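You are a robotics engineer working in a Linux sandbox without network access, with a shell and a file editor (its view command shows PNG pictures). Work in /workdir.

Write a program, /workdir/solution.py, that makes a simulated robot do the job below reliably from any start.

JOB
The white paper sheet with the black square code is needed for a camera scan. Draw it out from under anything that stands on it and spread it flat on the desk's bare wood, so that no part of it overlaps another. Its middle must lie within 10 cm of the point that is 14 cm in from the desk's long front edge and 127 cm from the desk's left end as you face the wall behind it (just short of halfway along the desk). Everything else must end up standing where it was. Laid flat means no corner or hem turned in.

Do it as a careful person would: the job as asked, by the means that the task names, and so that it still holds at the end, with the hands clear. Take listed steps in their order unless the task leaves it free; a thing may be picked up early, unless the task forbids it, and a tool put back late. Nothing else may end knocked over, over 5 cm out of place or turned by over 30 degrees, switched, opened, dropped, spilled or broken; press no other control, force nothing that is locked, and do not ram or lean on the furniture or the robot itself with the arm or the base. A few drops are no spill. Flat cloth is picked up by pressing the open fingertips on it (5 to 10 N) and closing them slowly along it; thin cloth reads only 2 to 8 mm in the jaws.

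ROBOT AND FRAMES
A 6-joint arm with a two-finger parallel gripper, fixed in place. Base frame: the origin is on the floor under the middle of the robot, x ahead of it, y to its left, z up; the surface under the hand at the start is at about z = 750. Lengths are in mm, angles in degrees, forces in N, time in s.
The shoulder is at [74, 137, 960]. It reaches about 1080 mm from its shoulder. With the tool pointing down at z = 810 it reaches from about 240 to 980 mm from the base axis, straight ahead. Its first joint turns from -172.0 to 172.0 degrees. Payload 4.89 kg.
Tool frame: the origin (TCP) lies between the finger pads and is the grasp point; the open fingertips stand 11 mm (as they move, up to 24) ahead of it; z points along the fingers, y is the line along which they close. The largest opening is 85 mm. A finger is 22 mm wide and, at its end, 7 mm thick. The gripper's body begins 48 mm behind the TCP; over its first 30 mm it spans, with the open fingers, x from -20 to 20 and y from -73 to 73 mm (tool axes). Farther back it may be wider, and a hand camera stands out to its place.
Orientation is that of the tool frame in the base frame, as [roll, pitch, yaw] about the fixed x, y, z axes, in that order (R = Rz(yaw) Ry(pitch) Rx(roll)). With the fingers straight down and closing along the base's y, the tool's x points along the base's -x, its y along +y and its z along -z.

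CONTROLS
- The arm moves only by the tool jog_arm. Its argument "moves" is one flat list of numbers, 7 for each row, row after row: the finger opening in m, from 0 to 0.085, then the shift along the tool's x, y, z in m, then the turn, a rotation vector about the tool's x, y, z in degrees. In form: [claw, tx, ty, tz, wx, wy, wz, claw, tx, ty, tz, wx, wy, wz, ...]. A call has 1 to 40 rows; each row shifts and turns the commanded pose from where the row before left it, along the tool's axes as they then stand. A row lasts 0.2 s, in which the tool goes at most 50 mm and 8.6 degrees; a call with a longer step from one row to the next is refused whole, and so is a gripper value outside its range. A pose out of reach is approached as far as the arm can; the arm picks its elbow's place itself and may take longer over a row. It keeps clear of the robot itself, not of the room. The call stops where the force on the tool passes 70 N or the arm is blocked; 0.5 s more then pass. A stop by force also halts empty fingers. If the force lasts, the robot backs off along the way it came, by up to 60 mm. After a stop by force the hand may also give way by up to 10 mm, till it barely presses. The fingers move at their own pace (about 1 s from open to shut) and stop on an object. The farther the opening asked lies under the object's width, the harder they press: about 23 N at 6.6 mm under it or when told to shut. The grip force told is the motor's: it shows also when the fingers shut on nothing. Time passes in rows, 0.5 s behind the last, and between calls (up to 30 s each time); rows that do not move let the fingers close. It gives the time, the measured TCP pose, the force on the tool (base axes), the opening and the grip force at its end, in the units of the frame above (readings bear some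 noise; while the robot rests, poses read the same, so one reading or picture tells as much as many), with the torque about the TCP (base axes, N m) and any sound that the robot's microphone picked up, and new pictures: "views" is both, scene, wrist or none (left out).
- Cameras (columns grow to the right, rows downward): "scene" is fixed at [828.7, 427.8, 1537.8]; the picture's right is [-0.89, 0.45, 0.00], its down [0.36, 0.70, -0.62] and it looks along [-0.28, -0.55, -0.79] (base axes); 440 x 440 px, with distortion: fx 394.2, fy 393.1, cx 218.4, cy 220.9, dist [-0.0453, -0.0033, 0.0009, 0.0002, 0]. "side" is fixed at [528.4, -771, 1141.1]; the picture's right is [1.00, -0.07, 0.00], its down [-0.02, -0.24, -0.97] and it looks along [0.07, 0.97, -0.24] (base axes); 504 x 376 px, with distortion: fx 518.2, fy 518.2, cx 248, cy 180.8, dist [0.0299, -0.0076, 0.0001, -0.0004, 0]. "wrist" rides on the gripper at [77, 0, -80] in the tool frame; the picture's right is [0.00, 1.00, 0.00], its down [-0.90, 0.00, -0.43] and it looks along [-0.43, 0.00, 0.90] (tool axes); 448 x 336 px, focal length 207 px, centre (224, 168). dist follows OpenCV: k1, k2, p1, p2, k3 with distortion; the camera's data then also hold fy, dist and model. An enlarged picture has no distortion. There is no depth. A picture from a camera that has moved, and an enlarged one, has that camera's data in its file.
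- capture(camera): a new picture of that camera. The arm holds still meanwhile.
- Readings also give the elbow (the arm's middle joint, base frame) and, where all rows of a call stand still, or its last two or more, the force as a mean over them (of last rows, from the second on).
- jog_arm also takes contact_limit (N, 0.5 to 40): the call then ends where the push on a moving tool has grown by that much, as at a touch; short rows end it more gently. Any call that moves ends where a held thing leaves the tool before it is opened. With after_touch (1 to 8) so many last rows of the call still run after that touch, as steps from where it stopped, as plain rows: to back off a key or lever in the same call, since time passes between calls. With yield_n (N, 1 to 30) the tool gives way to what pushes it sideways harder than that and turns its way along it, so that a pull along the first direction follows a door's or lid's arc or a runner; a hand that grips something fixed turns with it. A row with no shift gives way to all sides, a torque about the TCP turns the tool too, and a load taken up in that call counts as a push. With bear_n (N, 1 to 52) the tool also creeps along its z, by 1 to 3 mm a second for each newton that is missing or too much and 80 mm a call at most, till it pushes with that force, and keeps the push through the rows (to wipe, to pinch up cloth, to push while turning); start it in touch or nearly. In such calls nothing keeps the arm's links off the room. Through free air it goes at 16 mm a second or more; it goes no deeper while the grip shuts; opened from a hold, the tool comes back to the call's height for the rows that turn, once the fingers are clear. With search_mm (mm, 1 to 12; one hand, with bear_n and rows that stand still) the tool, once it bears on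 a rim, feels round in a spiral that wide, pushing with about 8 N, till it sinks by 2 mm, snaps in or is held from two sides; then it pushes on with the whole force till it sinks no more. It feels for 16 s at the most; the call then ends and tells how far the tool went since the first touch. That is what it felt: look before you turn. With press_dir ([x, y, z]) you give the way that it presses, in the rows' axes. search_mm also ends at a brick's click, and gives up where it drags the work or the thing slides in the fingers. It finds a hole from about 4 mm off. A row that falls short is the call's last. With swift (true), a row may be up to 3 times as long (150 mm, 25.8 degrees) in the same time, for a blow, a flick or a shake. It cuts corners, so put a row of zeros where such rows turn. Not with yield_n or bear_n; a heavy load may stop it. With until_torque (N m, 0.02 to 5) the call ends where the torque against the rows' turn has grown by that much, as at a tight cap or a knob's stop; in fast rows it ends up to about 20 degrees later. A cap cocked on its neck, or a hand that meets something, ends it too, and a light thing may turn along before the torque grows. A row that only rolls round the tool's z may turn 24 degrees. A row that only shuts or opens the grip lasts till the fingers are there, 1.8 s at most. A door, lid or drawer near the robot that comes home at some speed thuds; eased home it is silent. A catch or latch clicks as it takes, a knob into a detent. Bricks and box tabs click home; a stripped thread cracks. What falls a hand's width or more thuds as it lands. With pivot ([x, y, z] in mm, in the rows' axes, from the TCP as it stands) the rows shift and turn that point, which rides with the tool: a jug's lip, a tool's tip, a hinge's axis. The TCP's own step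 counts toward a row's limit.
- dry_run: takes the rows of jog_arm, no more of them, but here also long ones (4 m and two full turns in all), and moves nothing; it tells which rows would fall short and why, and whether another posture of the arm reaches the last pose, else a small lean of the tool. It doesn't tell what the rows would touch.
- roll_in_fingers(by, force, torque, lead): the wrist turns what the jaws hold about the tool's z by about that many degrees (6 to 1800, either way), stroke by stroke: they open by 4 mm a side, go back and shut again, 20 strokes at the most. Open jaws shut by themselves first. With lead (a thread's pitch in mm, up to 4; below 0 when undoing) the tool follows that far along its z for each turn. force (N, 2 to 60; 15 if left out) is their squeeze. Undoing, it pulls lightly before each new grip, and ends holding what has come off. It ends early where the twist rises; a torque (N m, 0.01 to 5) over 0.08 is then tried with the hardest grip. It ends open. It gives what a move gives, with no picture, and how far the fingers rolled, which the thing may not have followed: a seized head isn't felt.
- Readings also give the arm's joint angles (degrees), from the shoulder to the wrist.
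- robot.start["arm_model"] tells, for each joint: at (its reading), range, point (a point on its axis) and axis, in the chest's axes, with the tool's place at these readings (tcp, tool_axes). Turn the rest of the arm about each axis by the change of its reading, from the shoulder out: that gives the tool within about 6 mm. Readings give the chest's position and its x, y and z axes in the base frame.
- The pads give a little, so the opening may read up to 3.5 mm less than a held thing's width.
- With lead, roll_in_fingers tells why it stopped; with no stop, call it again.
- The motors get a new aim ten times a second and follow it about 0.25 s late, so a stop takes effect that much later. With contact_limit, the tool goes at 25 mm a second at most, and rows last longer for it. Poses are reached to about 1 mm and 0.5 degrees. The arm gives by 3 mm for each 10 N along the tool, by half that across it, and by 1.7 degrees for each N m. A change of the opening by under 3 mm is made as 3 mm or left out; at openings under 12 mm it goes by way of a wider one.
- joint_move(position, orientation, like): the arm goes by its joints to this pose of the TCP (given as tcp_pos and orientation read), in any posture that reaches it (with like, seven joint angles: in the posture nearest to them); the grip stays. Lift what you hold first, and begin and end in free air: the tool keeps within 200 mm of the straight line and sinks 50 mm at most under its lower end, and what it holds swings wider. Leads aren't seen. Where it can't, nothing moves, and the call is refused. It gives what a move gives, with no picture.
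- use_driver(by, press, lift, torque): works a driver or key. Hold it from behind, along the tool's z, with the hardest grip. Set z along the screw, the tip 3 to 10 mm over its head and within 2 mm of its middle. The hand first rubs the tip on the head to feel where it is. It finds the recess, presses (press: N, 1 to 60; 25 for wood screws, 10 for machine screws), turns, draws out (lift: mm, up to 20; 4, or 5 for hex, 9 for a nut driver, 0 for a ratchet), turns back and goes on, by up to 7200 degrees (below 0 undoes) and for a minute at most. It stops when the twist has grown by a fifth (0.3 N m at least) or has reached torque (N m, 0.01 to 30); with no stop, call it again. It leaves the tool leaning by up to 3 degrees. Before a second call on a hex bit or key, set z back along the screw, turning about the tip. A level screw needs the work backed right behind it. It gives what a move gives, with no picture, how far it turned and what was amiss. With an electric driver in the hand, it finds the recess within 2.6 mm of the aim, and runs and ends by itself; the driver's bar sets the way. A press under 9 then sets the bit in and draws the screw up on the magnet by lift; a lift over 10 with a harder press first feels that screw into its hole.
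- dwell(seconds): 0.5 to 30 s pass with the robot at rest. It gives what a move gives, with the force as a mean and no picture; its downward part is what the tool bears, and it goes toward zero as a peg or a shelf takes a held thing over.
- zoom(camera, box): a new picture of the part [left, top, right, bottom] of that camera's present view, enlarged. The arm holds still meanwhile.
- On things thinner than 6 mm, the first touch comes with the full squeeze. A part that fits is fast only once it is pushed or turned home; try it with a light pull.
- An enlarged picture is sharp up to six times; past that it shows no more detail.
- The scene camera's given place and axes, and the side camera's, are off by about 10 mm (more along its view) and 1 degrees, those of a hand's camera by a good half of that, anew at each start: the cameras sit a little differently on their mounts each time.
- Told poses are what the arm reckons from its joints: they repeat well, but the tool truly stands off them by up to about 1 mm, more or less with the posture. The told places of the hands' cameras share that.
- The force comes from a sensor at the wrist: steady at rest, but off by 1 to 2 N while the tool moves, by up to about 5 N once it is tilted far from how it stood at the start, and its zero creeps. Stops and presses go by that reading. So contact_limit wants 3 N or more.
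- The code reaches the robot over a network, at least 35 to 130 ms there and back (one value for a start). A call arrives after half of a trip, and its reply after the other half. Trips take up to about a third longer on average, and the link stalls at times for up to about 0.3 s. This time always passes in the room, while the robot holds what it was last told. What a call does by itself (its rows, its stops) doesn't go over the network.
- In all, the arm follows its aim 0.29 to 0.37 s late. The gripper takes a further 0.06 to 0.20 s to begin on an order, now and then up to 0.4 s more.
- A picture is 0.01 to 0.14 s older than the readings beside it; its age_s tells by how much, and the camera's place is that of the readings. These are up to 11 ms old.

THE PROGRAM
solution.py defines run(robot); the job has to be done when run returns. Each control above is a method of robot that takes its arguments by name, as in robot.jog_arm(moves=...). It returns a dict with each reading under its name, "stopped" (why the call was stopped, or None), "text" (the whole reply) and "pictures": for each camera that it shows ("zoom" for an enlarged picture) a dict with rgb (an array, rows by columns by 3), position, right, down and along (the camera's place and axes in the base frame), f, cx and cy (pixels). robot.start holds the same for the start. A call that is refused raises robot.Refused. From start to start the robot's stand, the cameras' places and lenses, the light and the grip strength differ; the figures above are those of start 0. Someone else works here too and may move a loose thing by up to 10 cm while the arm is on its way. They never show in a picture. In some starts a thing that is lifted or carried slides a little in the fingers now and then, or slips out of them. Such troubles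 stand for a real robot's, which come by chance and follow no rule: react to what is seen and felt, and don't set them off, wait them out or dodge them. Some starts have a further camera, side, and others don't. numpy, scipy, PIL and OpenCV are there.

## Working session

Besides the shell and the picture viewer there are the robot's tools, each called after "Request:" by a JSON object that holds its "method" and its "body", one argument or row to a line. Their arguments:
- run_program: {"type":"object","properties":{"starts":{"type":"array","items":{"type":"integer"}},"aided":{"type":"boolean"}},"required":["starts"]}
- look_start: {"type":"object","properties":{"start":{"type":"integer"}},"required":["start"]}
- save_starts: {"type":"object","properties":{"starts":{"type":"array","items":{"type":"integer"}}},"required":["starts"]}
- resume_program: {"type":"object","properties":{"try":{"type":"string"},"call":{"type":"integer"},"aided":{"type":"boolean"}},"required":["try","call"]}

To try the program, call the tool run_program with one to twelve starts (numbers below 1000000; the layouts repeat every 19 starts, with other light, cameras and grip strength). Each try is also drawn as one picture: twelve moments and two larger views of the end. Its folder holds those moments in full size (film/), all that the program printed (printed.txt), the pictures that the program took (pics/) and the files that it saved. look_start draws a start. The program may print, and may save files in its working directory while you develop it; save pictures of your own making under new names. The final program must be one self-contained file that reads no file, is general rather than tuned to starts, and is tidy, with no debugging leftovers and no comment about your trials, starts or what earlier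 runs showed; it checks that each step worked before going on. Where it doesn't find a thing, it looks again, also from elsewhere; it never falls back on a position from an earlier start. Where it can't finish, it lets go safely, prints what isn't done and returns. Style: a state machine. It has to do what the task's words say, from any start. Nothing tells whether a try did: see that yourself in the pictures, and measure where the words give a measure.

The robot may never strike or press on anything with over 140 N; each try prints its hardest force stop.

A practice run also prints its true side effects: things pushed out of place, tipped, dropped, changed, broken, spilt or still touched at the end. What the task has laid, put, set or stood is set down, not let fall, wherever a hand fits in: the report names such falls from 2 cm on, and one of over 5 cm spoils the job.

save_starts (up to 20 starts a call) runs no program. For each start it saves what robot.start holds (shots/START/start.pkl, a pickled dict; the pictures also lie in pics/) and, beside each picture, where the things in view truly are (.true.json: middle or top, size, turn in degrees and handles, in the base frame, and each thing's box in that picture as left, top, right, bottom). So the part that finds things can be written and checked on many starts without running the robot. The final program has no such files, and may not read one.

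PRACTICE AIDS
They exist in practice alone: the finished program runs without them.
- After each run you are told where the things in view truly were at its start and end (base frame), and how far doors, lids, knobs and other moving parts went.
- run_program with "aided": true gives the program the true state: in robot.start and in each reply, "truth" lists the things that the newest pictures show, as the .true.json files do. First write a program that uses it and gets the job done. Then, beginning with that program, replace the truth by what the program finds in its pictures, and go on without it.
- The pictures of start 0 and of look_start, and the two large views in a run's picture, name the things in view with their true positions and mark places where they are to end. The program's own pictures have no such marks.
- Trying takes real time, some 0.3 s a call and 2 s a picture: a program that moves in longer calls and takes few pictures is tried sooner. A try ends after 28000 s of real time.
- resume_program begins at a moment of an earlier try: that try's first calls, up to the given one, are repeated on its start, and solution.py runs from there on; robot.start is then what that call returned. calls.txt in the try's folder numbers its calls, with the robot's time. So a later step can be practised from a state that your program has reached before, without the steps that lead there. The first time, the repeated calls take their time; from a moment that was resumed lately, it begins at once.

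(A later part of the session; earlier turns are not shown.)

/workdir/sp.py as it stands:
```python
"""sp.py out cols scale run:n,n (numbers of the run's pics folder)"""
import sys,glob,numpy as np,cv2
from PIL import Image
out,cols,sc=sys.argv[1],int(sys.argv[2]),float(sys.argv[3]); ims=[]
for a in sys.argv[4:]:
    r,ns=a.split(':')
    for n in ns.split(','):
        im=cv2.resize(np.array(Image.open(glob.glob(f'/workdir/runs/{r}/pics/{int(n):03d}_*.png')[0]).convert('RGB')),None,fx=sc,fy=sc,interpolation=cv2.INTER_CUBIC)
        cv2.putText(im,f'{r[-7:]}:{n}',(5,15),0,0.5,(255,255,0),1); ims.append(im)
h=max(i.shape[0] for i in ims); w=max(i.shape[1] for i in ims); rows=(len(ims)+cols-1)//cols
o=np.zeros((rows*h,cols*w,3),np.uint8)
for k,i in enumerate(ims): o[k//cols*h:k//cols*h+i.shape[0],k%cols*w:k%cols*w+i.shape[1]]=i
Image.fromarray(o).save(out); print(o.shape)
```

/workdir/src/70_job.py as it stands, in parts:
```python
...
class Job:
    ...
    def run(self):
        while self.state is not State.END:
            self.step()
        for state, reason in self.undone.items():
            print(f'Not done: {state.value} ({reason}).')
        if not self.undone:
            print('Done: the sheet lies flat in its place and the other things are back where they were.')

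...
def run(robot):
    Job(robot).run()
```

Request:
{"method": "run_program", "body": {
  "starts": [26331,27386,28442,30496,31551,32606]
}}

```text
start 26331: the program ran to its end; ended at 460 s after 274 calls; force stops 0; side effects: none; picture: runs/095_start26331/film.png
truly, at the start (base frame, mm): marker sheet middle [917.0, 13.0, 753.0], its own corners [[877.0, 190.0, 753.0], [763.0, -84.0, 753.0], [957.0, -165.0, 753.0], [1071.0, 109.0, 754.0]], 100% lying open; desk front strip top [600.0, -370.0, 750.0], turned -90.0 degrees; lock nut middle [857.0, -156.0, 877.0], turned -90.0 degrees; aisle side propeller middle [851.0, -140.0, 870.0], turned -90.0 degrees; aisle side small motor middle [857.0, -156.0, 857.0], turned to 0.0 degrees (shut 0.0, open 360.0)
truly, at the end (base frame, mm): marker sheet middle [615.0, -79.0, 750.0], its own corners [[511.0, 70.0, 750.0], [509.0, -227.0, 750.0], [719.0, -228.0, 750.0], [721.0, 69.0, 750.0]], 100% lying open; desk front strip top [600.0, -370.0, 750.0], turned -90.0 degrees; lock nut middle [856.0, -156.0, 877.0], turned -90.0 degrees; aisle side propeller middle [850.0, -140.0, 870.0], turned -90.0 degrees; aisle side small motor middle [856.0, -156.0, 857.0], turned to -0.0 degrees (shut 0.0, open 360.0); phone middle [944.0, -17.0, 828.0], turned -93.0 degrees; inner whip aerial middle [961.0, 83.0, 874.0], turned to -0.3 degrees (shut 0.0, open 75.0); receiver power button middle [938.0, 65.0, 825.0], slid to -0.0 (shut 0.0, open 1.0); receiver search button middle [934.0, 65.0, 811.0], slid to -0.0 (shut 0.0, open 1.0); receiver band button middle [929.0, 65.0, 798.0], slid to -0.0 (shut 0.0, open 1.0); receiver channel button middle [925.0, 66.0, 784.0], slid to -0.0 (shut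 0.0, open 1.0); propeller nut middle [1034.0, 14.0, 911.0], turned -90.0 degrees; receiver record button middle [921.0, 66.0, 770.0], slid to -0.0 (shut 0.0, open 1.0); outer whip aerial middle [967.0, 160.0, 877.0], turned to -0.3 degrees (shut 0.0, open 75.0); cream flight battery middle [984.0, -141.0, 881.0], turned -90.0 degrees; battery strap middle [1008.0, -184.0, 901.0], turned to -0.0 degrees (shut 0.0, open 150.0)
truly, parts that move: aisle side small motor turns from 0 (shut) to 360 (open) degrees: 0 at the start, 0 to 0 on the way, -0 at the end; battery strap turns from 0 (shut) to 150 (open) degrees: -0 at the start, -0 to -0 on the way, -0 at the end; outer small motor turns from 0 (shut) to 360 (open) degrees: -0 at the start, -0 to -0 on the way, -0 at the end; phone stand turns from 0 (shut) to 44 (open) degrees: 44 at the start, 43.5 to 44 on the way, 44 at the end; inner whip aerial turns from 0 (shut) to 75 (open) degrees: -0 at the start, -0.3 to -0 on the way, -0.3 at the end; receiver power button slides from 0 (shut) to 1 (open) mm: -0 at the start, -0 to -0 on the way, -0 at the end; receiver search button slides from 0 (shut) to 1 (open) mm: -0 at the start, -0 to -0 on the way, -0 at the end; receiver band button slides from 0 (shut) to 1 (open) mm: -0 at the start, -0 to -0 on the way, -0 at the end
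Done: the sheet lies flat in its place and the other things are back where they were.

start 27386: the program ran to its end; ended at 486 s after 277 calls; force stops 0; side effects: none; picture: runs/095_start27386/film.png
truly, at the start (base frame, mm): marker sheet middle [917.0, -37.0, 753.0], its own corners [[877.0, 140.0, 753.0], [763.0, -134.0, 753.0], [957.0, -215.0, 753.0], [1071.0, 60.0, 754.0]], 100% lying open; desk front strip top [600.0, -420.0, 750.0], turned -90.0 degrees; propeller nut middle [659.0, 297.0, 907.0], turned -90.0 degrees; aisle side heavy motor middle [659.0, 297.0, 860.0], turned to -0.0 degrees (shut 0.0, open 360.0); lock nut middle [857.0, -206.0, 877.0], turned -90.0 degrees; aisle side propeller middle [851.0, -190.0, 870.0], turned -90.0 degrees; aisle side small motor middle [857.0, -206.0, 857.0], turned to 0.0 degrees (shut 0.0, open 360.0); inner whip aerial middle [962.0, 31.0, 875.0], turned to -0.0 degrees (shut 0.0, open 75.0); phone middle [930.0, -76.0, 828.0], turned -93.0 degrees; outer whip aerial middle [961.0, 108.0, 877.0], turned to -0.0 degrees (shut 0.0, open 75.0); usb stick middle [844.0, 195.0, 758.0], turned -4.0 degrees; video receiver middle [938.0, 72.0, 793.0], turned -89.0 degrees
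truly, at the end (base frame, mm): marker sheet middle [612.0, -129.0, 750.0], its own corners [[507.0, 19.0, 750.0], [507.0, -278.0, 750.0], [717.0, -278.0, 750.0], [717.0, 19.0, 750.0]], 100% lying open; desk front strip top [600.0, -420.0, 750.0], turned -90.0 degrees; lock nut middle [856.0, -206.0, 877.0], turned -90.0 degrees; aisle side propeller middle [850.0, -190.0, 870.0], turned -90.0 degrees; aisle side small motor middle [856.0, -206.0, 857.0], turned to -0.0 degrees (shut 0.0, open 360.0); phone middle [936.0, -68.0, 828.0], turned -93.0 degrees; inner whip aerial middle [967.0, 31.0, 874.0], turned to -0.3 degrees (shut 0.0, open 75.0); receiver power button middle [945.0, 10.0, 825.0], slid to -0.0 (shut 0.0, open 1.0); receiver search button middle [941.0, 10.0, 811.0], slid to -0.0 (shut 0.0, open 1.0); receiver band button middle [937.0, 9.0, 798.0], slid to -0.0 (shut 0.0, open 1.0); receiver channel button middle [933.0, 9.0, 784.0], slid to -0.0 (shut 0.0, open 1.0); propeller nut middle [1034.0, -36.0, 911.0], turned -90.0 degrees; outer whip aerial middle [965.0, 107.0, 877.0], turned to -0.3 degrees (shut 0.0, open 75.0); receiver record button middle [929.0, 9.0, 770.0], slid to -0.0 (shut 0.0, open 1.0); cream flight battery middle [984.0, -190.0, 881.0], turned -90.0 degrees; phone stand middle [971.0, -70.0, 784.0], turned to 43.6 degrees (shut 0.0, open 44.0)
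truly, parts that move: aisle side heavy motor turns from 0 (shut) to 360 (open) degrees: -0 at the start, -0 to -0 on the way, -0 at the end; aisle side small motor turns from 0 (shut) to 360 (open) degrees: 0 at the start, 0 to 0 on the way, -0 at the end; inner whip aerial turns from 0 (shut) to 75 (open) degrees: -0 at the start, -0.3 to -0 on the way, -0.3 at the end; outer whip aerial turns from 0 (shut) to 75 (open) degrees: -0 at the start, -0.3 to -0 on the way, -0.3 at the end; battery strap turns from 0 (shut) to 150 (open) degrees: -0 at the start, -0 to -0 on the way, -0 at the end; outer small motor turns from 0 (shut) to 360 (open) degrees: -0 at the start, -0 to -0 on the way, 0 at the end; phone stand turns from 0 (shut) to 44 (open) degrees: 44 at the start, 43.5 to 44 on the way, 43.6 at the end; receiver power button slides from 0 (shut) to 1 (open) mm: -0 at the start, -0 to -0 on the way, -0 at the end
Done: the sheet lies flat in its place and the other things are back where they were.

start 28442: the program ran to its end; ended at 469 s after 271 calls; force stops 0; side effects: none; picture: runs/095_start28442/film.png
truly, at the start (base frame, mm): marker sheet middle [917.0, 13.0, 753.0], its own corners [[877.0, 190.0, 753.0], [763.0, -84.0, 753.0], [957.0, -165.0, 753.0], [1071.0, 109.0, 754.0]], 100% lying open; desk front strip top [600.0, -370.0, 750.0], turned -90.0 degrees; propeller nut middle [659.0, 347.0, 907.0], turned -90.0 degrees; aisle side heavy motor middle [659.0, 347.0, 860.0], turned to -0.0 degrees (shut 0.0, open 360.0)
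truly, at the end (base frame, mm): marker sheet middle [615.0, -82.0, 750.0], its own corners [[510.0, 67.0, 750.0], [510.0, -230.0, 750.0], [720.0, -230.0, 750.0], [720.0, 67.0, 750.0]], 100% lying open; desk front strip top [600.0, -370.0, 750.0], turned -90.0 degrees; lock nut middle [856.0, -156.0, 877.0], turned -90.0 degrees; aisle side propeller middle [850.0, -140.0, 870.0], turned -90.0 degrees; aisle side small motor middle [856.0, -156.0, 857.0], turned to -0.0 degrees (shut 0.0, open 360.0); phone middle [937.0, -17.0, 828.0], turned -93.0 degrees; inner whip aerial middle [962.0, 84.0, 875.0], turned to -0.3 degrees (shut 0.0, open 75.0); receiver power button middle [940.0, 64.0, 825.0], slid to -0.0 (shut 0.0, open 1.0); receiver search button middle [936.0, 64.0, 811.0], slid to -0.0 (shut 0.0, open 1.0); receiver band button middle [932.0, 64.0, 797.0], slid to -0.0 (shut 0.0, open 1.0); receiver channel button middle [928.0, 64.0, 784.0], slid to -0.0 (shut 0.0, open 1.0); propeller nut middle [1034.0, 14.0, 911.0], turned -90.0 degrees; outer whip aerial middle [962.0, 161.0, 877.0], turned to -0.3 degrees (shut 0.0, open 75.0); receiver record button middle [924.0, 64.0, 770.0], slid to -0.0 (shut 0.0, open 1.0); cream flight battery middle [983.0, -141.0, 881.0], turned -90.0 degrees; phone stand middle [972.0, -19.0, 784.0], turned to 44.0 degrees (shut 0.0, open 44.0)
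truly, parts that move: aisle side heavy motor turns from 0 (shut) to 360 (open) degrees: -0 at the start, -0 to -0 on the way, -0 at the end; aisle side small motor turns from 0 (shut) to 360 (open) degrees: 0 at the start, 0 to 0 on the way, -0 at the end; battery strap turns from 0 (shut) to 150 (open) degrees: -0 at the start, -0 to -0 on the way, -0 at the end; inner whip aerial turns from 0 (shut) to 75 (open) degrees: -0 at the start, -0.3 to -0 on the way, -0.3 at the end; phone stand turns from 0 (shut) to 44 (open) degrees: 44 at the start, 43.6 to 44 on the way, 44 at the end; outer small motor turns from 0 (shut) to 360 (open) degrees: -0 at the start, -0 to -0 on the way, -0 at the end; receiver power button slides from 0 (shut) to 1 (open) mm: -0 at the start, -0 to -0 on the way, -0 at the end; receiver search button slides from 0 (shut) to 1 (open) mm: -0 at the start, -0 to -0 on the way, -0 at the end
Done: the sheet lies flat in its place and the other things are back where they were.

start 30496: the program ran to its end; ended at 487 s after 281 calls; force stops 0; side effects: none; picture: runs/095_start30496/film.png
truly, at the start (base frame, mm): marker sheet middle [917.0, -37.0, 753.0], its own corners [[877.0, 140.0, 753.0], [763.0, -134.0, 753.0], [957.0, -215.0, 753.0], [1071.0, 59.0, 754.0]], 100% lying open; desk front strip top [600.0, -420.0, 750.0], turned -90.0 degrees; lock nut middle [857.0, -206.0, 877.0], turned -90.0 degrees; aisle side propeller middle [851.0, -190.0, 870.0], turned -90.0 degrees; aisle side small motor middle [857.0, -206.0, 857.0], turned to 0.0 degrees (shut 0.0, open 360.0)
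truly, at the end (base frame, mm): marker sheet middle [613.0, -125.0, 750.0], its own corners [[508.0, 23.0, 750.0], [508.0, -274.0, 750.0], [718.0, -274.0, 750.0], [718.0, 23.0, 750.0]], 100% lying open; desk front strip top [600.0, -420.0, 750.0], turned -90.0 degrees; lock nut middle [856.0, -206.0, 877.0], turned -90.0 degrees; aisle side propeller middle [850.0, -190.0, 870.0], turned -90.0 degrees; aisle side small motor middle [856.0, -206.0, 857.0], turned to 0.0 degrees (shut 0.0, open 360.0); phone middle [940.0, -67.0, 828.0], turned -93.0 degrees; inner whip aerial middle [965.0, 36.0, 874.0], turned to -0.3 degrees (shut 0.0, open 75.0); receiver power button middle [942.0, 16.0, 825.0], slid to -0.0 (shut 0.0, open 1.0); receiver search button middle [938.0, 16.0, 811.0], slid to -0.0 (shut 0.0, open 1.0); receiver band button middle [934.0, 16.0, 798.0], slid to -0.0 (shut 0.0, open 1.0); receiver channel button middle [930.0, 16.0, 784.0], slid to -0.0 (shut 0.0, open 1.0); propeller nut middle [1034.0, -36.0, 911.0], turned -90.0 degrees; outer whip aerial middle [967.0, 112.0, 877.0], turned to -0.3 degrees (shut 0.0, open 75.0); receiver record button middle [925.0, 16.0, 770.0], slid to -0.0 (shut 0.0, open 1.0); cream flight battery middle [983.0, -191.0, 881.0], turned -90.0 degrees; phone stand middle [976.0, -69.0, 785.0], turned to 44.0 degrees (shut 0.0, open 44.0)
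truly, parts that move: aisle side small motor turns from 0 (shut) to 360 (open) degrees: 0 at the start, 0 to 0 on the way, 0 at the end; battery strap turns from 0 (shut) to 150 (open) degrees: -0 at the start, -0 to -0 on the way, -0 at the end; outer small motor turns from 0 (shut) to 360 (open) degrees: -0 at the start, -0 to -0 on the way, -0 at the end; phone stand turns from 0 (shut) to 44 (open) degrees: 44 at the start, 43.6 to 44 on the way, 44 at the end; inner whip aerial turns from 0 (shut) to 75 (open) degrees: -0 at the start, -0.3 to -0 on the way, -0.3 at the end; receiver power button slides from 0 (shut) to 1 (open) mm: -0 at the start, -0 to -0 on the way, -0 at the end; receiver search button slides from 0 (shut) to 1 (open) mm: -0 at the start, -0 to -0 on the way, -0 at the end; receiver band button slides from 0 (shut) to 1 (open) mm: -0 at the start, -0 to -0 on the way, -0 at the end
Done: the sheet lies flat in its place and the other things are back where they were.

start 31551: the program ran to its end; ended at 441 s after 270 calls; force stops 0; side effects: none; picture: runs/095_start31551/film.png
truly, at the start (base frame, mm): marker sheet middle [917.0, 13.0, 753.0], its own corners [[877.0, 190.0, 753.0], [763.0, -84.0, 753.0], [957.0, -165.0, 753.0], [1071.0, 109.0, 754.0]], 100% lying open; desk front strip top [600.0, -370.0, 750.0], turned -90.0 degrees; lock nut middle [857.0, -156.0, 877.0], turned -90.0 degrees; aisle side propeller middle [851.0, -140.0, 870.0], turned -90.0 degrees; aisle side small motor middle [857.0, -156.0, 857.0], turned to 0.0 degrees (shut 0.0, open 360.0)
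truly, at the end (base frame, mm): marker sheet middle [615.0, -84.0, 750.0], its own corners [[511.0, 65.0, 751.0], [509.0, -232.0, 750.0], [719.0, -233.0, 750.0], [721.0, 64.0, 750.0]], 100% lying open; desk front strip top [600.0, -370.0, 750.0], turned -90.0 degrees; lock nut middle [856.0, -156.0, 877.0], turned -90.0 degrees; aisle side propeller middle [850.0, -140.0, 870.0], turned -90.0 degrees; aisle side small motor middle [856.0, -156.0, 857.0], turned to -0.0 degrees (shut 0.0, open 360.0); phone middle [935.0, -17.0, 828.0], turned -93.0 degrees; inner whip aerial middle [965.0, 85.0, 874.0], turned to -0.3 degrees (shut 0.0, open 75.0); receiver power button middle [943.0, 65.0, 825.0], slid to -0.0 (shut 0.0, open 1.0); receiver search button middle [939.0, 65.0, 811.0], slid to -0.0 (shut 0.0, open 1.0); receiver band button middle [935.0, 65.0, 798.0], slid to -0.0 (shut 0.0, open 1.0); receiver channel button middle [931.0, 65.0, 784.0], slid to -0.0 (shut 0.0, open 1.0); propeller nut middle [1034.0, 14.0, 911.0], turned -90.0 degrees; outer whip aerial middle [965.0, 162.0, 877.0], turned to -0.3 degrees (shut 0.0, open 75.0); receiver record button middle [926.0, 65.0, 770.0], slid to -0.0 (shut 0.0, open 1.0); phone stand middle [970.0, -18.0, 784.0], turned to 43.6 degrees (shut 0.0, open 44.0); cream flight battery middle [984.0, -141.0, 881.0], turned -90.0 degrees
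truly, parts that move: aisle side small motor turns from 0 (shut) to 360 (open) degrees: 0 at the start, 0 to 0 on the way, -0 at the end; battery strap turns from 0 (shut) to 150 (open) degrees: -0 at the start, -0 to -0 on the way, -0 at the end; phone stand turns from 0 (shut) to 44 (open) degrees: 44 at the start, 43.6 to 44 on the way, 43.6 at the end; inner whip aerial turns from 0 (shut) to 75 (open) degrees: -0 at the start, -0.3 to -0 on the way, -0.3 at the end; outer small motor turns from 0 (shut) to 360 (open) degrees: -0 at the start, -0 to -0 on the way, -0 at the end; receiver power button slides from 0 (shut) to 1 (open) mm: -0 at the start, -0 to -0 on the way, -0 at the end; receiver search button slides from 0 (shut) to 1 (open) mm: -0 at the start, -0 to -0 on the way, -0 at the end; receiver band button slides from 0 (shut) to 1 (open) mm: -0 at the start, -0 to -0 on the way, -0 at the end
Done: the sheet lies flat in its place and the other things are back where they were.

start 32606: the program ran to its end; ended at 464 s after 267 calls; force stops 0; side effects: none; picture: runs/095_start32606/film.png
truly, at the start (base frame, mm): marker sheet middle [917.0, 13.0, 753.0], its own corners [[877.0, 190.0, 753.0], [763.0, -84.0, 753.0], [957.0, -165.0, 753.0], [1071.0, 109.0, 754.0]], 100% lying open; propeller nut middle [659.0, 347.0, 907.0], turned -90.0 degrees; aisle side heavy motor middle [659.0, 347.0, 860.0], turned to -0.0 degrees (shut 0.0, open 360.0)
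truly, at the end (base frame, mm): marker sheet middle [615.0, -79.0, 750.0], its own corners [[509.0, 69.0, 750.0], [512.0, -228.0, 750.0], [722.0, -226.0, 750.0], [719.0, 71.0, 750.0]], 100% lying open; lock nut middle [856.0, -156.0, 877.0], turned -90.0 degrees; aisle side propeller middle [850.0, -140.0, 870.0], turned -90.0 degrees; aisle side small motor middle [856.0, -156.0, 857.0], turned to -0.0 degrees (shut 0.0, open 360.0); phone middle [939.0, -17.0, 828.0], turned -93.0 degrees; inner whip aerial middle [963.0, 82.0, 874.0], turned to -0.3 degrees (shut 0.0, open 75.0); receiver power button middle [939.0, 63.0, 825.0], slid to -0.0 (shut 0.0, open 1.0); receiver search button middle [935.0, 63.0, 811.0], slid to -0.0 (shut 0.0, open 1.0); receiver band button middle [931.0, 63.0, 798.0], slid to -0.0 (shut 0.0, open 1.0); receiver channel button middle [927.0, 64.0, 784.0], slid to -0.0 (shut 0.0, open 1.0); propeller nut middle [1034.0, 14.0, 911.0], turned -90.0 degrees; outer whip aerial middle [967.0, 158.0, 877.0], turned to -0.3 degrees (shut 0.0, open 75.0); receiver record button middle [923.0, 64.0, 770.0], slid to -0.0 (shut 0.0, open 1.0); cream flight battery middle [983.0, -141.0, 881.0], turned -90.0 degrees; phone stand middle [974.0, -18.0, 784.0], turned to 43.9 degrees (shut 0.0, open 44.0); video receiver middle [942.0, 125.0, 793.0], turned -93.0 degrees
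truly, parts that move: aisle side heavy motor turns from 0 (shut) to 360 (open) degrees: -0 at the start, -0 to -0 on the way, 0 at the end; aisle side small motor turns from 0 (shut) to 360 (open) degrees: 0 at the start, 0 to 0 on the way, -0 at the end; battery strap turns from 0 (shut) to 150 (open) degrees: -0 at the start, -0 to -0 on the way, -0 at the end; inner whip aerial turns from 0 (shut) to 75 (open) degrees: -0 at the start, -0.3 to -0 on the way, -0.3 at the end; phone stand turns from 0 (shut) to 44 (open) degrees: 44 at the start, 43.5 to 44 on the way, 43.9 at the end; outer small motor turns from 0 (shut) to 360 (open) degrees: -0 at the start, -0 to -0 on the way, -0 at the end; receiver power button slides from 0 (shut) to 1 (open) mm: -0 at the start, -0 to -0 on the way, -0 at the end; receiver search button slides from 0 (shut) to 1 (open) mm: -0 at the start, -0 to -0 on the way, -0 at the end
Done: the sheet lies flat in its place and the other things are back where they were.
```

```bash
cd /workdir; cat > endm.py <<'E'
import sys,glob,os,numpy as np,cv2
from PIL import Image
rows=[]
for r in sorted(glob.glob(f'/workdir/runs/{sys.argv[1]}_*')):
    im=np.array(Image.open(r+'/film.png').convert('RGB'))[600:1000]
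    im=np.ascontiguousarray(np.concatenate([im[:,120:520],im[:,693:1227]],1)); cv2.putText(im,os.path.basename(r),(5,20),0,0.7,(255,255,0),2); rows.append(im)
if len(rows)%2: rows.append(np.zeros_like(rows[0]))
Image.fromarray(np.concatenate([np.concatenate(rows[i:i+2],1) for i in range(0,len(rows),2)])).save('/workdir/pics/w.png')
E
python endm.py 095
```

```text
(no output)
```

View /workdir/pics/w.png

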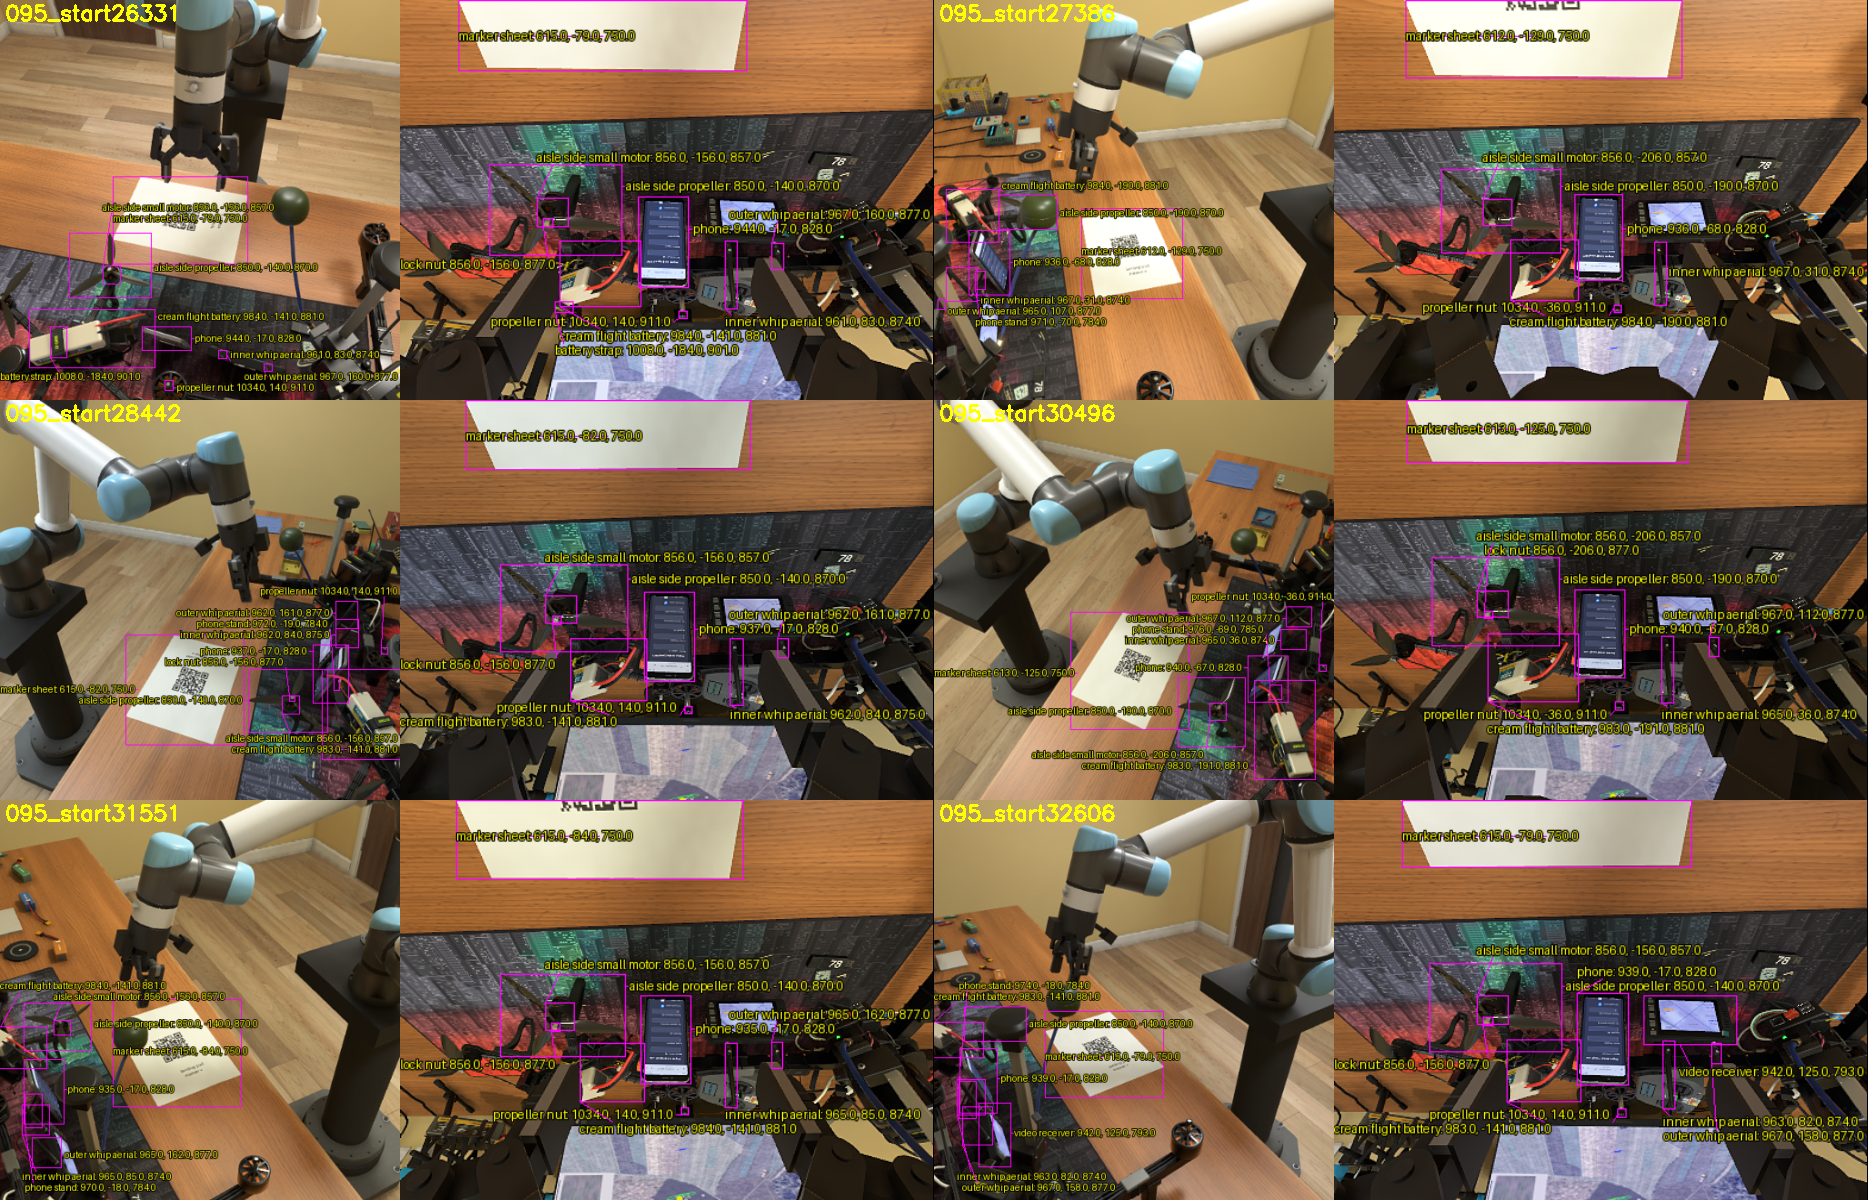

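Request:
{"method": "run_program", "body": {
  "starts": [38006,47500,57003,66509,76012,85517]
}}

```text
start 38006: the program ran to its end; ended at 106 s after 67 calls; force stops 0; side effects: none; picture: runs/096_start38006/film.png
truly, at the start (base frame, mm): marker sheet middle [917.0, 63.0, 753.0], its own corners [[877.0, 240.0, 753.0], [763.0, -34.0, 753.0], [957.0, -115.0, 753.0], [1071.0, 159.0, 754.0]], 100% lying open; desk front strip top [600.0, -320.0, 750.0], turned -90.0 degrees; propeller nut middle [659.0, 397.0, 907.0], turned -90.0 degrees; aisle side heavy motor middle [659.0, 397.0, 860.0], turned to -0.0 degrees (shut 0.0, open 360.0); usb stick middle [844.0, 294.0, 758.0], turned -4.0 degrees
truly, at the end (base frame, mm): marker sheet middle [917.0, 63.0, 753.0], its own corners [[877.0, 240.0, 753.0], [763.0, -34.0, 753.0], [957.0, -115.0, 753.0], [1071.0, 159.0, 754.0]], 100% lying open; desk front strip top [600.0, -320.0, 750.0], turned -90.0 degrees; lock nut middle [857.0, -106.0, 877.0], turned -90.0 degrees; aisle side propeller middle [851.0, -90.0, 870.0], turned -90.0 degrees; aisle side small motor middle [857.0, -106.0, 857.0], turned to 0.0 degrees (shut 0.0, open 360.0); phone middle [930.0, 24.0, 828.0], turned -93.0 degrees; inner whip aerial middle [962.0, 131.0, 875.0], turned to -0.0 degrees (shut 0.0, open 75.0); cream flight battery middle [984.0, -91.0, 881.0], turned -90.0 degrees; battery strap middle [1009.0, -134.0, 901.0], turned to -0.0 degrees (shut 0.0, open 150.0); propeller nut middle [1035.0, 64.0, 911.0], turned -90.0 degrees; phone stand middle [965.0, 22.0, 784.0], turned to 44.0 degrees (shut 0.0, open 44.0); outer whip aerial middle [961.0, 207.0, 877.0], turned to -0.0 degrees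 (shut 0.0, open 75.0); inner heavy motor middle [1035.0, 64.0, 864.0], turned to -0.0 degrees (shut 0.0, open 360.0); long-legged drone middle [1015.0, -132.0, 828.0], turned -90.0 degrees; video receiver middle [938.0, 172.0, 793.0], turned -89.0 degrees; desk mat middle [983.0, -28.0, 751.0], turned -88.0 degrees
truly, parts that move: aisle side heavy motor turns from 0 (shut) to 360 (open) degrees: -0 at the start, -0 to -0 on the way, -0 at the end; aisle side small motor turns from 0 (shut) to 360 (open) degrees: 0 at the start, 0 to 0 on the way, 0 at the end; battery strap turns from 0 (shut) to 150 (open) degrees: -0 at the start, -0 to -0 on the way, -0 at the end; outer small motor turns from 0 (shut) to 360 (open) degrees: -0 at the start, -0 to -0 on the way, -0 at the end; phone stand turns from 0 (shut) to 44 (open) degrees: 44 at the start, 44 to 44 on the way, 44 at the end; inner whip aerial turns from 0 (shut) to 75 (open) degrees: -0 at the start, -0 to -0 on the way, -0 at the end; receiver power button slides from 0 (shut) to 1 (open) mm: -0 at the start, -0 to -0 on the way, -0 at the end; receiver search button slides from 0 (shut) to 1 (open) mm: -0 at the start, -0 to -0 on the way, -0 at the end
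Setback in finding the things that stand on the sheet: the phone is not in sight.
Setback in finding the things that stand on the sheet: the phone is not in sight.
Setback in finding the things that stand on the sheet: the phone is not in sight.
Setback in finding the things that stand on the sheet: the phone is not in sight.
Setback in finding the things that stand on the sheet: the phone is not in sight.
Setback in finding the things that stand on the sheet: the phone is not in sight.
Not done: finding the things that stand on the sheet (the phone is not in sight).
Not done: setting the phone aside (it needs finding the things that stand on the sheet).
Not done: drawing the sheet out (it needs setting the phone aside).
Not done: finding the wires on the sheet (it needs drawing the sheet out).
Not done: putting the wires back (it needs finding the wires on the sheet).
Not done: working the sheet from under the receiver (it needs drawing the sheet out).
Not done: putting the receiver back (it needs finding the things that stand on the sheet).
Not done: opening the receiver's stand as it was (it needs putting the receiver back).
Not done: laying the sheet flat in its place (it needs working the sheet from under the receiver).
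Not done: putting the phone back (it needs finding the things that stand on the sheet).

start 47500: the program ran to its end; ended at 495 s after 296 calls; force stops 0; side effects: none; picture: runs/096_start47500/film.png
truly, at the start (base frame, mm): marker sheet middle [917.0, 63.0, 753.0], its own corners [[877.0, 240.0, 753.0], [763.0, -34.0, 753.0], [957.0, -115.0, 753.0], [1071.0, 160.0, 754.0]], 100% lying open; desk front strip top [600.0, -320.0, 750.0], turned -90.0 degrees
truly, at the end (base frame, mm): marker sheet middle [615.0, -32.0, 751.0], its own corners [[512.0, 117.0, 750.0], [509.0, -180.0, 750.0], [719.0, -182.0, 750.0], [721.0, 115.0, 751.0]], 100% lying open; desk front strip top [600.0, -320.0, 750.0], turned -90.0 degrees; lock nut middle [854.0, -109.0, 877.0], turned -89.0 degrees; aisle side propeller middle [848.0, -93.0, 870.0], turned -89.0 degrees; aisle side small motor middle [854.0, -109.0, 857.0], turned to -0.0 degrees (shut 0.0, open 360.0); phone middle [934.0, 33.0, 828.0], turned -93.0 degrees; inner whip aerial middle [967.0, 136.0, 874.0], turned to -0.3 degrees (shut 0.0, open 75.0); receiver power button middle [944.0, 116.0, 825.0], slid to -0.0 (shut 0.0, open 1.0); receiver search button middle [940.0, 117.0, 811.0], slid to -0.0 (shut 0.0, open 1.0); receiver band button middle [936.0, 117.0, 798.0], slid to -0.0 (shut 0.0, open 1.0); receiver channel button middle [932.0, 117.0, 784.0], slid to -0.0 (shut 0.0, open 1.0); propeller nut middle [1034.0, 64.0, 911.0], turned -90.0 degrees; outer whip aerial middle [968.0, 213.0, 877.0], turned to -0.3 degrees (shut 0.0, open 75.0); receiver record button middle [927.0, 117.0, 770.0], slid to -0.0 (shut 0.0, open 1.0); phone stand middle [969.0, 31.0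, 784.0], turned to 43.8 degrees (shut 0.0, open 44.0); cream flight battery middle [981.0, -91.0, 881.0], turned -89.0 degrees
truly, parts that move: aisle side small motor turns from 0 (shut) to 360 (open) degrees: 0 at the start, 0 to 0 on the way, -0 at the end; battery strap turns from 0 (shut) to 150 (open) degrees: -0 at the start, -0 to -0 on the way, -0 at the end; receiver power button slides from 0 (shut) to 1 (open) mm: -0 at the start, -0 to -0 on the way, -0 at the end; receiver search button slides from 0 (shut) to 1 (open) mm: -0 at the start, -0 to -0 on the way, -0 at the end; outer small motor turns from 0 (shut) to 360 (open) degrees: -0 at the start, -0 to -0 on the way, -0 at the end; phone stand turns from 0 (shut) to 44 (open) degrees: 44 at the start, 43.8 to 44 on the way, 43.8 at the end; inner whip aerial turns from 0 (shut) to 75 (open) degrees: -0 at the start, -0.3 to -0 on the way, -0.3 at the end; receiver channel button slides from 0 (shut) to 1 (open) mm: -0 at the start, -0 to -0 on the way, -0 at the end
The phone has touched something; taking a new hold.
Done: the sheet lies flat in its place and the other things are back where they were.

start 57003: the program ran to its end; ended at 554 s after 327 calls; force stops 0; side effects: none; picture: runs/096_start57003/film.png
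truly, at the start (base frame, mm): marker sheet middle [917.0, 63.0, 753.0], its own corners [[877.0, 240.0, 753.0], [763.0, -34.0, 753.0], [957.0, -115.0, 753.0], [1071.0, 159.0, 754.0]], 100% lying open; desk front strip top [600.0, -320.0, 750.0], turned -90.0 degrees; propeller nut middle [659.0, 397.0, 907.0], turned -90.0 degrees; aisle side heavy motor middle [659.0, 397.0, 860.0], turned to -0.0 degrees (shut 0.0, open 360.0)
truly, at the end (base frame, mm): marker sheet middle [728.0, 74.0, 751.0], its own corners [[694.0, 252.0, 750.0], [571.0, -18.0, 750.0], [763.0, -105.0, 751.0], [885.0, 166.0, 753.0]], 100% lying open; lock nut middle [856.0, -106.0, 877.0], turned -90.0 degrees; aisle side propeller middle [850.0, -90.0, 870.0], turned -90.0 degrees; aisle side small motor middle [856.0, -106.0, 857.0], turned to -0.0 degrees (shut 0.0, open 360.0); phone middle [938.0, 32.0, 828.0], turned -93.0 degrees; inner whip aerial middle [968.0, 126.0, 874.0], turned to -0.2 degrees (shut 0.0, open 75.0); receiver power button middle [946.0, 106.0, 825.0], slid to -0.0 (shut 0.0, open 1.0); receiver search button middle [942.0, 106.0, 811.0], slid to -0.0 (shut 0.0, open 1.0); receiver band button middle [938.0, 106.0, 798.0], slid to -0.0 (shut 0.0, open 1.0); receiver channel button middle [934.0, 106.0, 784.0], slid to -0.0 (shut 0.0, open 1.0); propeller nut middle [1034.0, 64.0, 911.0], turned -90.0 degrees; outer whip aerial middle [968.0, 203.0, 877.0], turned to -0.2 degrees (shut 0.0, open 75.0); receiver record button middle [930.0, 106.0, 770.0], slid to -0.0 (shut 0.0, open 1.0); cream flight battery middle [983.0, -91.0, 881.0], turned -90.0 degrees; phone stand middle [972.0, 30.0, 784.0], turned to 43.6 degrees (shut 0.0, open 44.0); video receiver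 middle [945.0, 168.0, 793.0], turned -90.0 degrees
truly, parts that move: aisle side heavy motor turns from 0 (shut) to 360 (open) degrees: -0 at the start, -0 to -0 on the way, 0 at the end; aisle side small motor turns from 0 (shut) to 360 (open) degrees: 0 at the start, 0 to 0 on the way, -0 at the end; battery strap turns from 0 (shut) to 150 (open) degrees: -0 at the start, -0 to -0 on the way, -0 at the end; phone stand turns from 0 (shut) to 44 (open) degrees: 44 at the start, 43.6 to 44 on the way, 43.6 at the end; outer small motor turns from 0 (shut) to 360 (open) degrees: -0 at the start, -0 to -0 on the way, 0 at the end; inner whip aerial turns from 0 (shut) to 75 (open) degrees: -0 at the start, -0.2 to -0 on the way, -0.2 at the end; receiver power button slides from 0 (shut) to 1 (open) mm: -0 at the start, -0 to -0 on the way, -0 at the end; receiver search button slides from 0 (shut) to 1 (open) mm: -0 at the start, -0 to -0 on the way, -0 at the end
Setback in working the sheet from under the receiver: the receiver is not in sight.
Setback in working the sheet from under the receiver: the receiver is not in sight.
Setback in working the sheet from under the receiver: the receiver is not in sight.
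Setback in working the sheet from under the receiver: the receiver is not in sight.
Setback in working the sheet from under the receiver: the receiver is not in sight.
Setback in working the sheet from under the receiver: the receiver is not in sight.
Setback in putting the receiver back: the receiver is not in sight.
Setback in putting the receiver back: the receiver is not in sight.
Setback in putting the receiver back: the receiver is not in sight.
Not done: working the sheet from under the receiver (the receiver is not in sight).
Not done: laying the sheet flat in its place (it needs working the sheet from under the receiver).

start 66509: the program ran to its end; ended at 523 s after 317 calls; force stops 0; side effects: none; picture: runs/096_start66509/film.png
truly, at the start (base frame, mm): marker sheet middle [917.0, 63.0, 753.0], its own corners [[877.0, 240.0, 753.0], [763.0, -34.0, 753.0], [957.0, -115.0, 753.0], [1071.0, 160.0, 754.0]], 100% lying open; desk front strip top [600.0, -320.0, 750.0], turned -90.0 degrees
truly, at the end (base frame, mm): marker sheet middle [616.0, -29.0, 750.0], its own corners [[512.0, 120.0, 750.0], [511.0, -177.0, 750.0], [721.0, -178.0, 750.0], [722.0, 119.0, 750.0]], 100% lying open; desk front strip top [600.0, -320.0, 750.0], turned -90.0 degrees; lock nut middle [856.0, -106.0, 877.0], turned -90.0 degrees; aisle side propeller middle [850.0, -90.0, 870.0], turned -90.0 degrees; aisle side small motor middle [856.0, -106.0, 857.0], turned to -0.0 degrees (shut 0.0, open 360.0); phone middle [938.0, 33.0, 828.0], turned -92.0 degrees; inner whip aerial middle [962.0, 133.0, 874.0], turned to -0.3 degrees (shut 0.0, open 75.0); receiver power button middle [940.0, 113.0, 825.0], slid to -0.0 (shut 0.0, open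 1.0); receiver search button middle [936.0, 113.0, 811.0], slid to -0.0 (shut 0.0, open 1.0); receiver band button middle [932.0, 112.0, 798.0], slid to -0.0 (shut 0.0, open 1.0); receiver channel button middle [928.0, 112.0, 784.0], slid to -0.0 (shut 0.0, open 1.0); propeller nut middle [1034.0, 64.0, 911.0], turned -90.0 degrees; outer whip aerial middle [962.0, 210.0, 877.0], turned to -0.4 degrees (shut 0.0, open 75.0); receiver record button middle [924.0, 112.0, 770.0], slid to -0.0 (shut 0.0, open 1.0); cream flight battery middle [984.0, -90.0, 881.0], turned -90.0 degrees; phone stand middle [972.0, 32.0, 784.0], turned to 43.8 degrees (shut 0.0, open 44.0)
truly, parts that move: aisle side small motor turns from 0 (shut) to 360 (open) degrees: 0 at the start, 0 to 0 on the way, -0 at the end; battery strap turns from 0 (shut) to 150 (open) degrees: -0 at the start, -0 to -0 on the way, -0 at the end; receiver search button slides from 0 (shut) to 1 (open) mm: -0 at the start, -0 to -0 on the way, -0 at the end; receiver band button slides from 0 (shut) to 1 (open) mm: -0 at the start, -0 to -0 on the way, -0 at the end; phone stand turns from 0 (shut) to 44 (open) degrees: 44 at the start, 43.6 to 44 on the way, 43.8 at the end; inner whip aerial turns from 0 (shut) to 75 (open) degrees: -0 at the start, -0.3 to -0 on the way, -0.3 at the end; outer small motor turns from 0 (shut) to 360 (open) degrees: -0 at the start, -0 to -0 on the way, -0 at the end; receiver power button slides from 0 (shut) to 1 (open) mm: -0 at the start, -0 to -0 on the way, -0 at the end
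The phone has slipped; taking a new hold.
Done: the sheet lies flat in its place and the other things are back where they were.

start 76012: the program ran to its end; ended at 490 s after 297 calls; force stops 0; side effects: none; picture: runs/096_start76012/film.png
truly, at the start (base frame, mm): marker sheet middle [917.0, 63.0, 753.0], its own corners [[877.0, 240.0, 753.0], [763.0, -34.0, 753.0], [957.0, -115.0, 753.0], [1071.0, 159.0, 754.0]], 100% lying open; desk front strip top [600.0, -320.0, 750.0], turned -90.0 degrees; propeller nut middle [659.0, 397.0, 907.0], turned -90.0 degrees; aisle side heavy motor middle [659.0, 397.0, 860.0], turned to -0.0 degrees (shut 0.0, open 360.0); lock nut middle [857.0, -106.0, 877.0], turned -90.0 degrees
truly, at the end (base frame, mm): marker sheet middle [615.0, -27.0, 750.0], its own corners [[510.0, 122.0, 750.0], [510.0, -175.0, 750.0], [720.0, -175.0, 750.0], [720.0, 122.0, 750.0]], 100% lying open; desk front strip top [600.0, -320.0, 750.0], turned -90.0 degrees; lock nut middle [856.0, -106.0, 877.0], turned -90.0 degrees; aisle side propeller middle [850.0, -90.0, 870.0], turned -90.0 degrees; aisle side small motor middle [856.0, -106.0, 857.0], turned to 0.0 degrees (shut 0.0, open 360.0); phone middle [936.0, 33.0, 828.0], turned -92.0 degrees; inner whip aerial middle [965.0, 136.0, 874.0], turned to -0.3 degrees (shut 0.0, open 75.0); receiver power button middle [942.0, 116.0, 825.0], slid to -0.0 (shut 0.0, open 1.0); receiver search button middle [938.0, 117.0, 811.0], slid to -0.0 (shut 0.0, open 1.0); receiver band button middle [934.0, 117.0, 798.0], slid to -0.0 (shut 0.0, open 1.0); receiver channel button middle [929.0, 117.0, 784.0], slid to -0.0 (shut 0.0, open 1.0); propeller nut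 middle [1034.0, 64.0, 911.0], turned -90.0 degrees; outer whip aerial middle [966.0, 213.0, 877.0], turned to -0.3 degrees (shut 0.0, open 75.0); receiver record button middle [925.0, 117.0, 770.0], slid to -0.0 (shut 0.0, open 1.0); cream flight battery middle [983.0, -91.0, 881.0], turned -90.0 degrees; inner heavy motor middle [1034.0, 64.0, 864.0], turned to 0.0 degrees (shut 0.0, open 360.0)
truly, parts that move: aisle side heavy motor turns from 0 (shut) to 360 (open) degrees: -0 at the start, -0 to -0 on the way, -0 at the end; aisle side small motor turns from 0 (shut) to 360 (open) degrees: 0 at the start, 0 to 0 on the way, 0 at the end; battery strap turns from 0 (shut) to 150 (open) degrees: -0 at the start, -0 to -0 on the way, -0 at the end; outer small motor turns from 0 (shut) to 360 (open) degrees: -0 at the start, -0 to -0 on the way, -0 at the end; receiver band button slides from 0 (shut) to 1 (open) mm: -0 at the start, -0 to -0 on the way, -0 at the end; receiver channel button slides from 0 (shut) to 1 (open) mm: -0 at the start, -0 to -0 on the way, -0 at the end; inner whip aerial turns from 0 (shut) to 75 (open) degrees: -0 at the start, -0.3 to -0 on the way, -0.3 at the end; receiver record button slides from 0 (shut) to 1 (open) mm: -0 at the start, -0 to -0 on the way, -0 at the end
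The phone has touched something; taking a new hold.
Done: the sheet lies flat in its place and the other things are back where they were.

start 85517: the program ran to its end; ended at 546 s after 315 calls; force stops 0; side effects: none; picture: runs/096_start85517/film.png
truly, at the start (base frame, mm): marker sheet middle [917.0, 13.0, 753.0], its own corners [[877.0, 190.0, 753.0], [763.0, -84.0, 753.0], [957.0, -165.0, 753.0], [1071.0, 110.0, 754.0]], 100% lying open; desk front strip top [600.0, -370.0, 750.0], turned -90.0 degrees; propeller nut middle [659.0, 347.0, 907.0], turned -90.0 degrees; aisle side heavy motor middle [659.0, 347.0, 860.0], turned to -0.0 degrees (shut 0.0, open 360.0); usb stick middle [844.0, 245.0, 758.0], turned -4.0 degrees
truly, at the end (base frame, mm): marker sheet middle [614.0, -80.0, 750.0], its own corners [[508.0, 68.0, 753.0], [510.0, -229.0, 750.0], [720.0, -228.0, 750.0], [718.0, 69.0, 750.0]], 100% lying open; desk front strip top [600.0, -370.0, 750.0], turned -90.0 degrees; lock nut middle [856.0, -156.0, 877.0], turned -90.0 degrees; aisle side propeller middle [850.0, -140.0, 870.0], turned -90.0 degrees; aisle side small motor middle [856.0, -156.0, 857.0], turned to 0.0 degrees (shut 0.0, open 360.0); phone middle [937.0, -17.0, 828.0], turned -92.0 degrees; inner whip aerial middle [961.0, 78.0, 874.0], turned to -0.3 degrees (shut 0.0, open 75.0); receiver power button middle [938.0, 59.0, 825.0], slid to -0.0 (shut 0.0, open 1.0); receiver search button middle [934.0, 60.0, 811.0], slid to -0.0 (shut 0.0, open 1.0); receiver band button middle [929.0, 60.0, 798.0], slid to -0.0 (shut 0.0, open 1.0); receiver channel button middle [925.0, 60.0, 784.0], slid to -0.0 (shut 0.0, open 1.0); propeller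 nut middle [1034.0, 14.0, 911.0], turned -90.0 degrees; outer whip aerial middle [966.0, 155.0, 877.0], turned to -0.3 degrees (shut 0.0, open 75.0); receiver record button middle [921.0, 60.0, 770.0], slid to -0.0 (shut 0.0, open 1.0); cream flight battery middle [983.0, -140.0, 881.0], turned -90.0 degrees; phone stand middle [972.0, -19.0, 784.0], turned to 43.7 degrees (shut 0.0, open 44.0)
truly, parts that move: aisle side heavy motor turns from 0 (shut) to 360 (open) degrees: -0 at the start, -0 to -0 on the way, 0 at the end; aisle side small motor turns from 0 (shut) to 360 (open) degrees: 0 at the start, 0 to 0 on the way, 0 at the end; battery strap turns from 0 (shut) to 150 (open) degrees: -0 at the start, -0 to -0 on the way, -0 at the end; outer small motor turns from 0 (shut) to 360 (open) degrees: -0 at the start, -0 to -0 on the way, -0 at the end; phone stand turns from 0 (shut) to 44 (open) degrees: 44 at the start, 43.6 to 44 on the way, 43.7 at the end; inner whip aerial turns from 0 (shut) to 75 (open) degrees: -0 at the start, -0.3 to -0 on the way, -0.3 at the end; receiver power button slides from 0 (shut) to 1 (open) mm: -0 at the start, -0 to -0 on the way, -0 at the end; receiver search button slides from 0 (shut) to 1 (open) mm: -0 at the start, -0 to -0 on the way, -0 at the end
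Done: the sheet lies flat in its place and the other things are back where they were.
```

```bash
cd /workdir; ls runs/096_start38006/pics | grep png | tr '\n' ' '; echo; ls runs/096_start57003/pics | grep png | tail -62 | tr '\n' ' '; python - <<'E'
import glob,os,subprocess
def z(r): return sorted(int(os.path.basename(f)[:3]) for f in glob.glob(f'/workdir/runs/{r}/pics/*_zoom.png'))
a=z('096_start38006')[7:10]
b=z('096_start57003')
import numpy as np
# the long run of zooms that follow each other closely
i=next(i for i in range(20,len(b)-15) if b[i+14]-b[i]<36)
print(a,b[i-2:i+4])
subprocess.run(['python','sp.py','pics/w.png','3','1.3','096_start38006:'+','.join(map(str,a)),'096_start57003:'+','.join(map(str,b[i:i+3]))])
E
```

```text
000_scene.png 000_side.png 000_wrist.png 002_wrist.png 006_zoom.png 011_zoom.png 013_zoom.png 016_zoom.png 018_zoom.png 021_wrist.png 023_zoom.png 026_zoom.png 028_zoom.png 030_zoom.png 033_zoom.png 035_zoom.png 038_zoom.png 040_zoom.png 043_zoom.png 046_zoom.png 048_zoom.png 050_zoom.png 053_zoom.png 055_zoom.png 058_zoom.png 060_zoom.png 063_zoom.png 065_zoom.png 068_zoom.png 070_zoom.png 073_zoom.png 075_zoom.png 078_zoom.png 080_zoom.png 083_zoom.png 
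162_zoom.png 168_zoom.png 170_zoom.png 172_zoom.png 174_zoom.png 193_zoom.png 195_zoom.png 197_zoom.png 200_zoom.png 215_zoom.png 217_zoom.png 227_zoom.png 230_zoom.png 232_zoom.png 234_zoom.png 236_zoom.png 238_zoom.png 240_zoom.png 242_zoom.png 244_zoom.png 247_zoom.png 249_zoom.png 251_zoom.png 253_zoom.png 255_zoom.png 257_zoom.png 259_zoom.png 261_zoom.png 263_zoom.png 266_zoom.png 268_zoom.png 270_zoom.png 272_zoom.png 274_zoom.png 276_zoom.png 278_zoom.png 280_zoom.png 282_zoom.png 285_zoom.png 298_zoom.png 307_zoom.png 310_zoom.png 320_zoom.png 323_zoom.png 327_zoom.png 329_zoom.png 332_wrist.png 334_wrist.png 336_wrist.png 339_wrist.png 341_wrist.png 343_wrist.png 345_wrist.png 347_wrist.png 349_wrist.png 351_wrist.png 354_wrist.png 357_wrist.png 362_zoom.png 366_zoom.png 368_zoom.png 370_zoom.png (874, 1746, 3)
[28, 30, 33] [215, 217, 227, 230, 232, 234]
```

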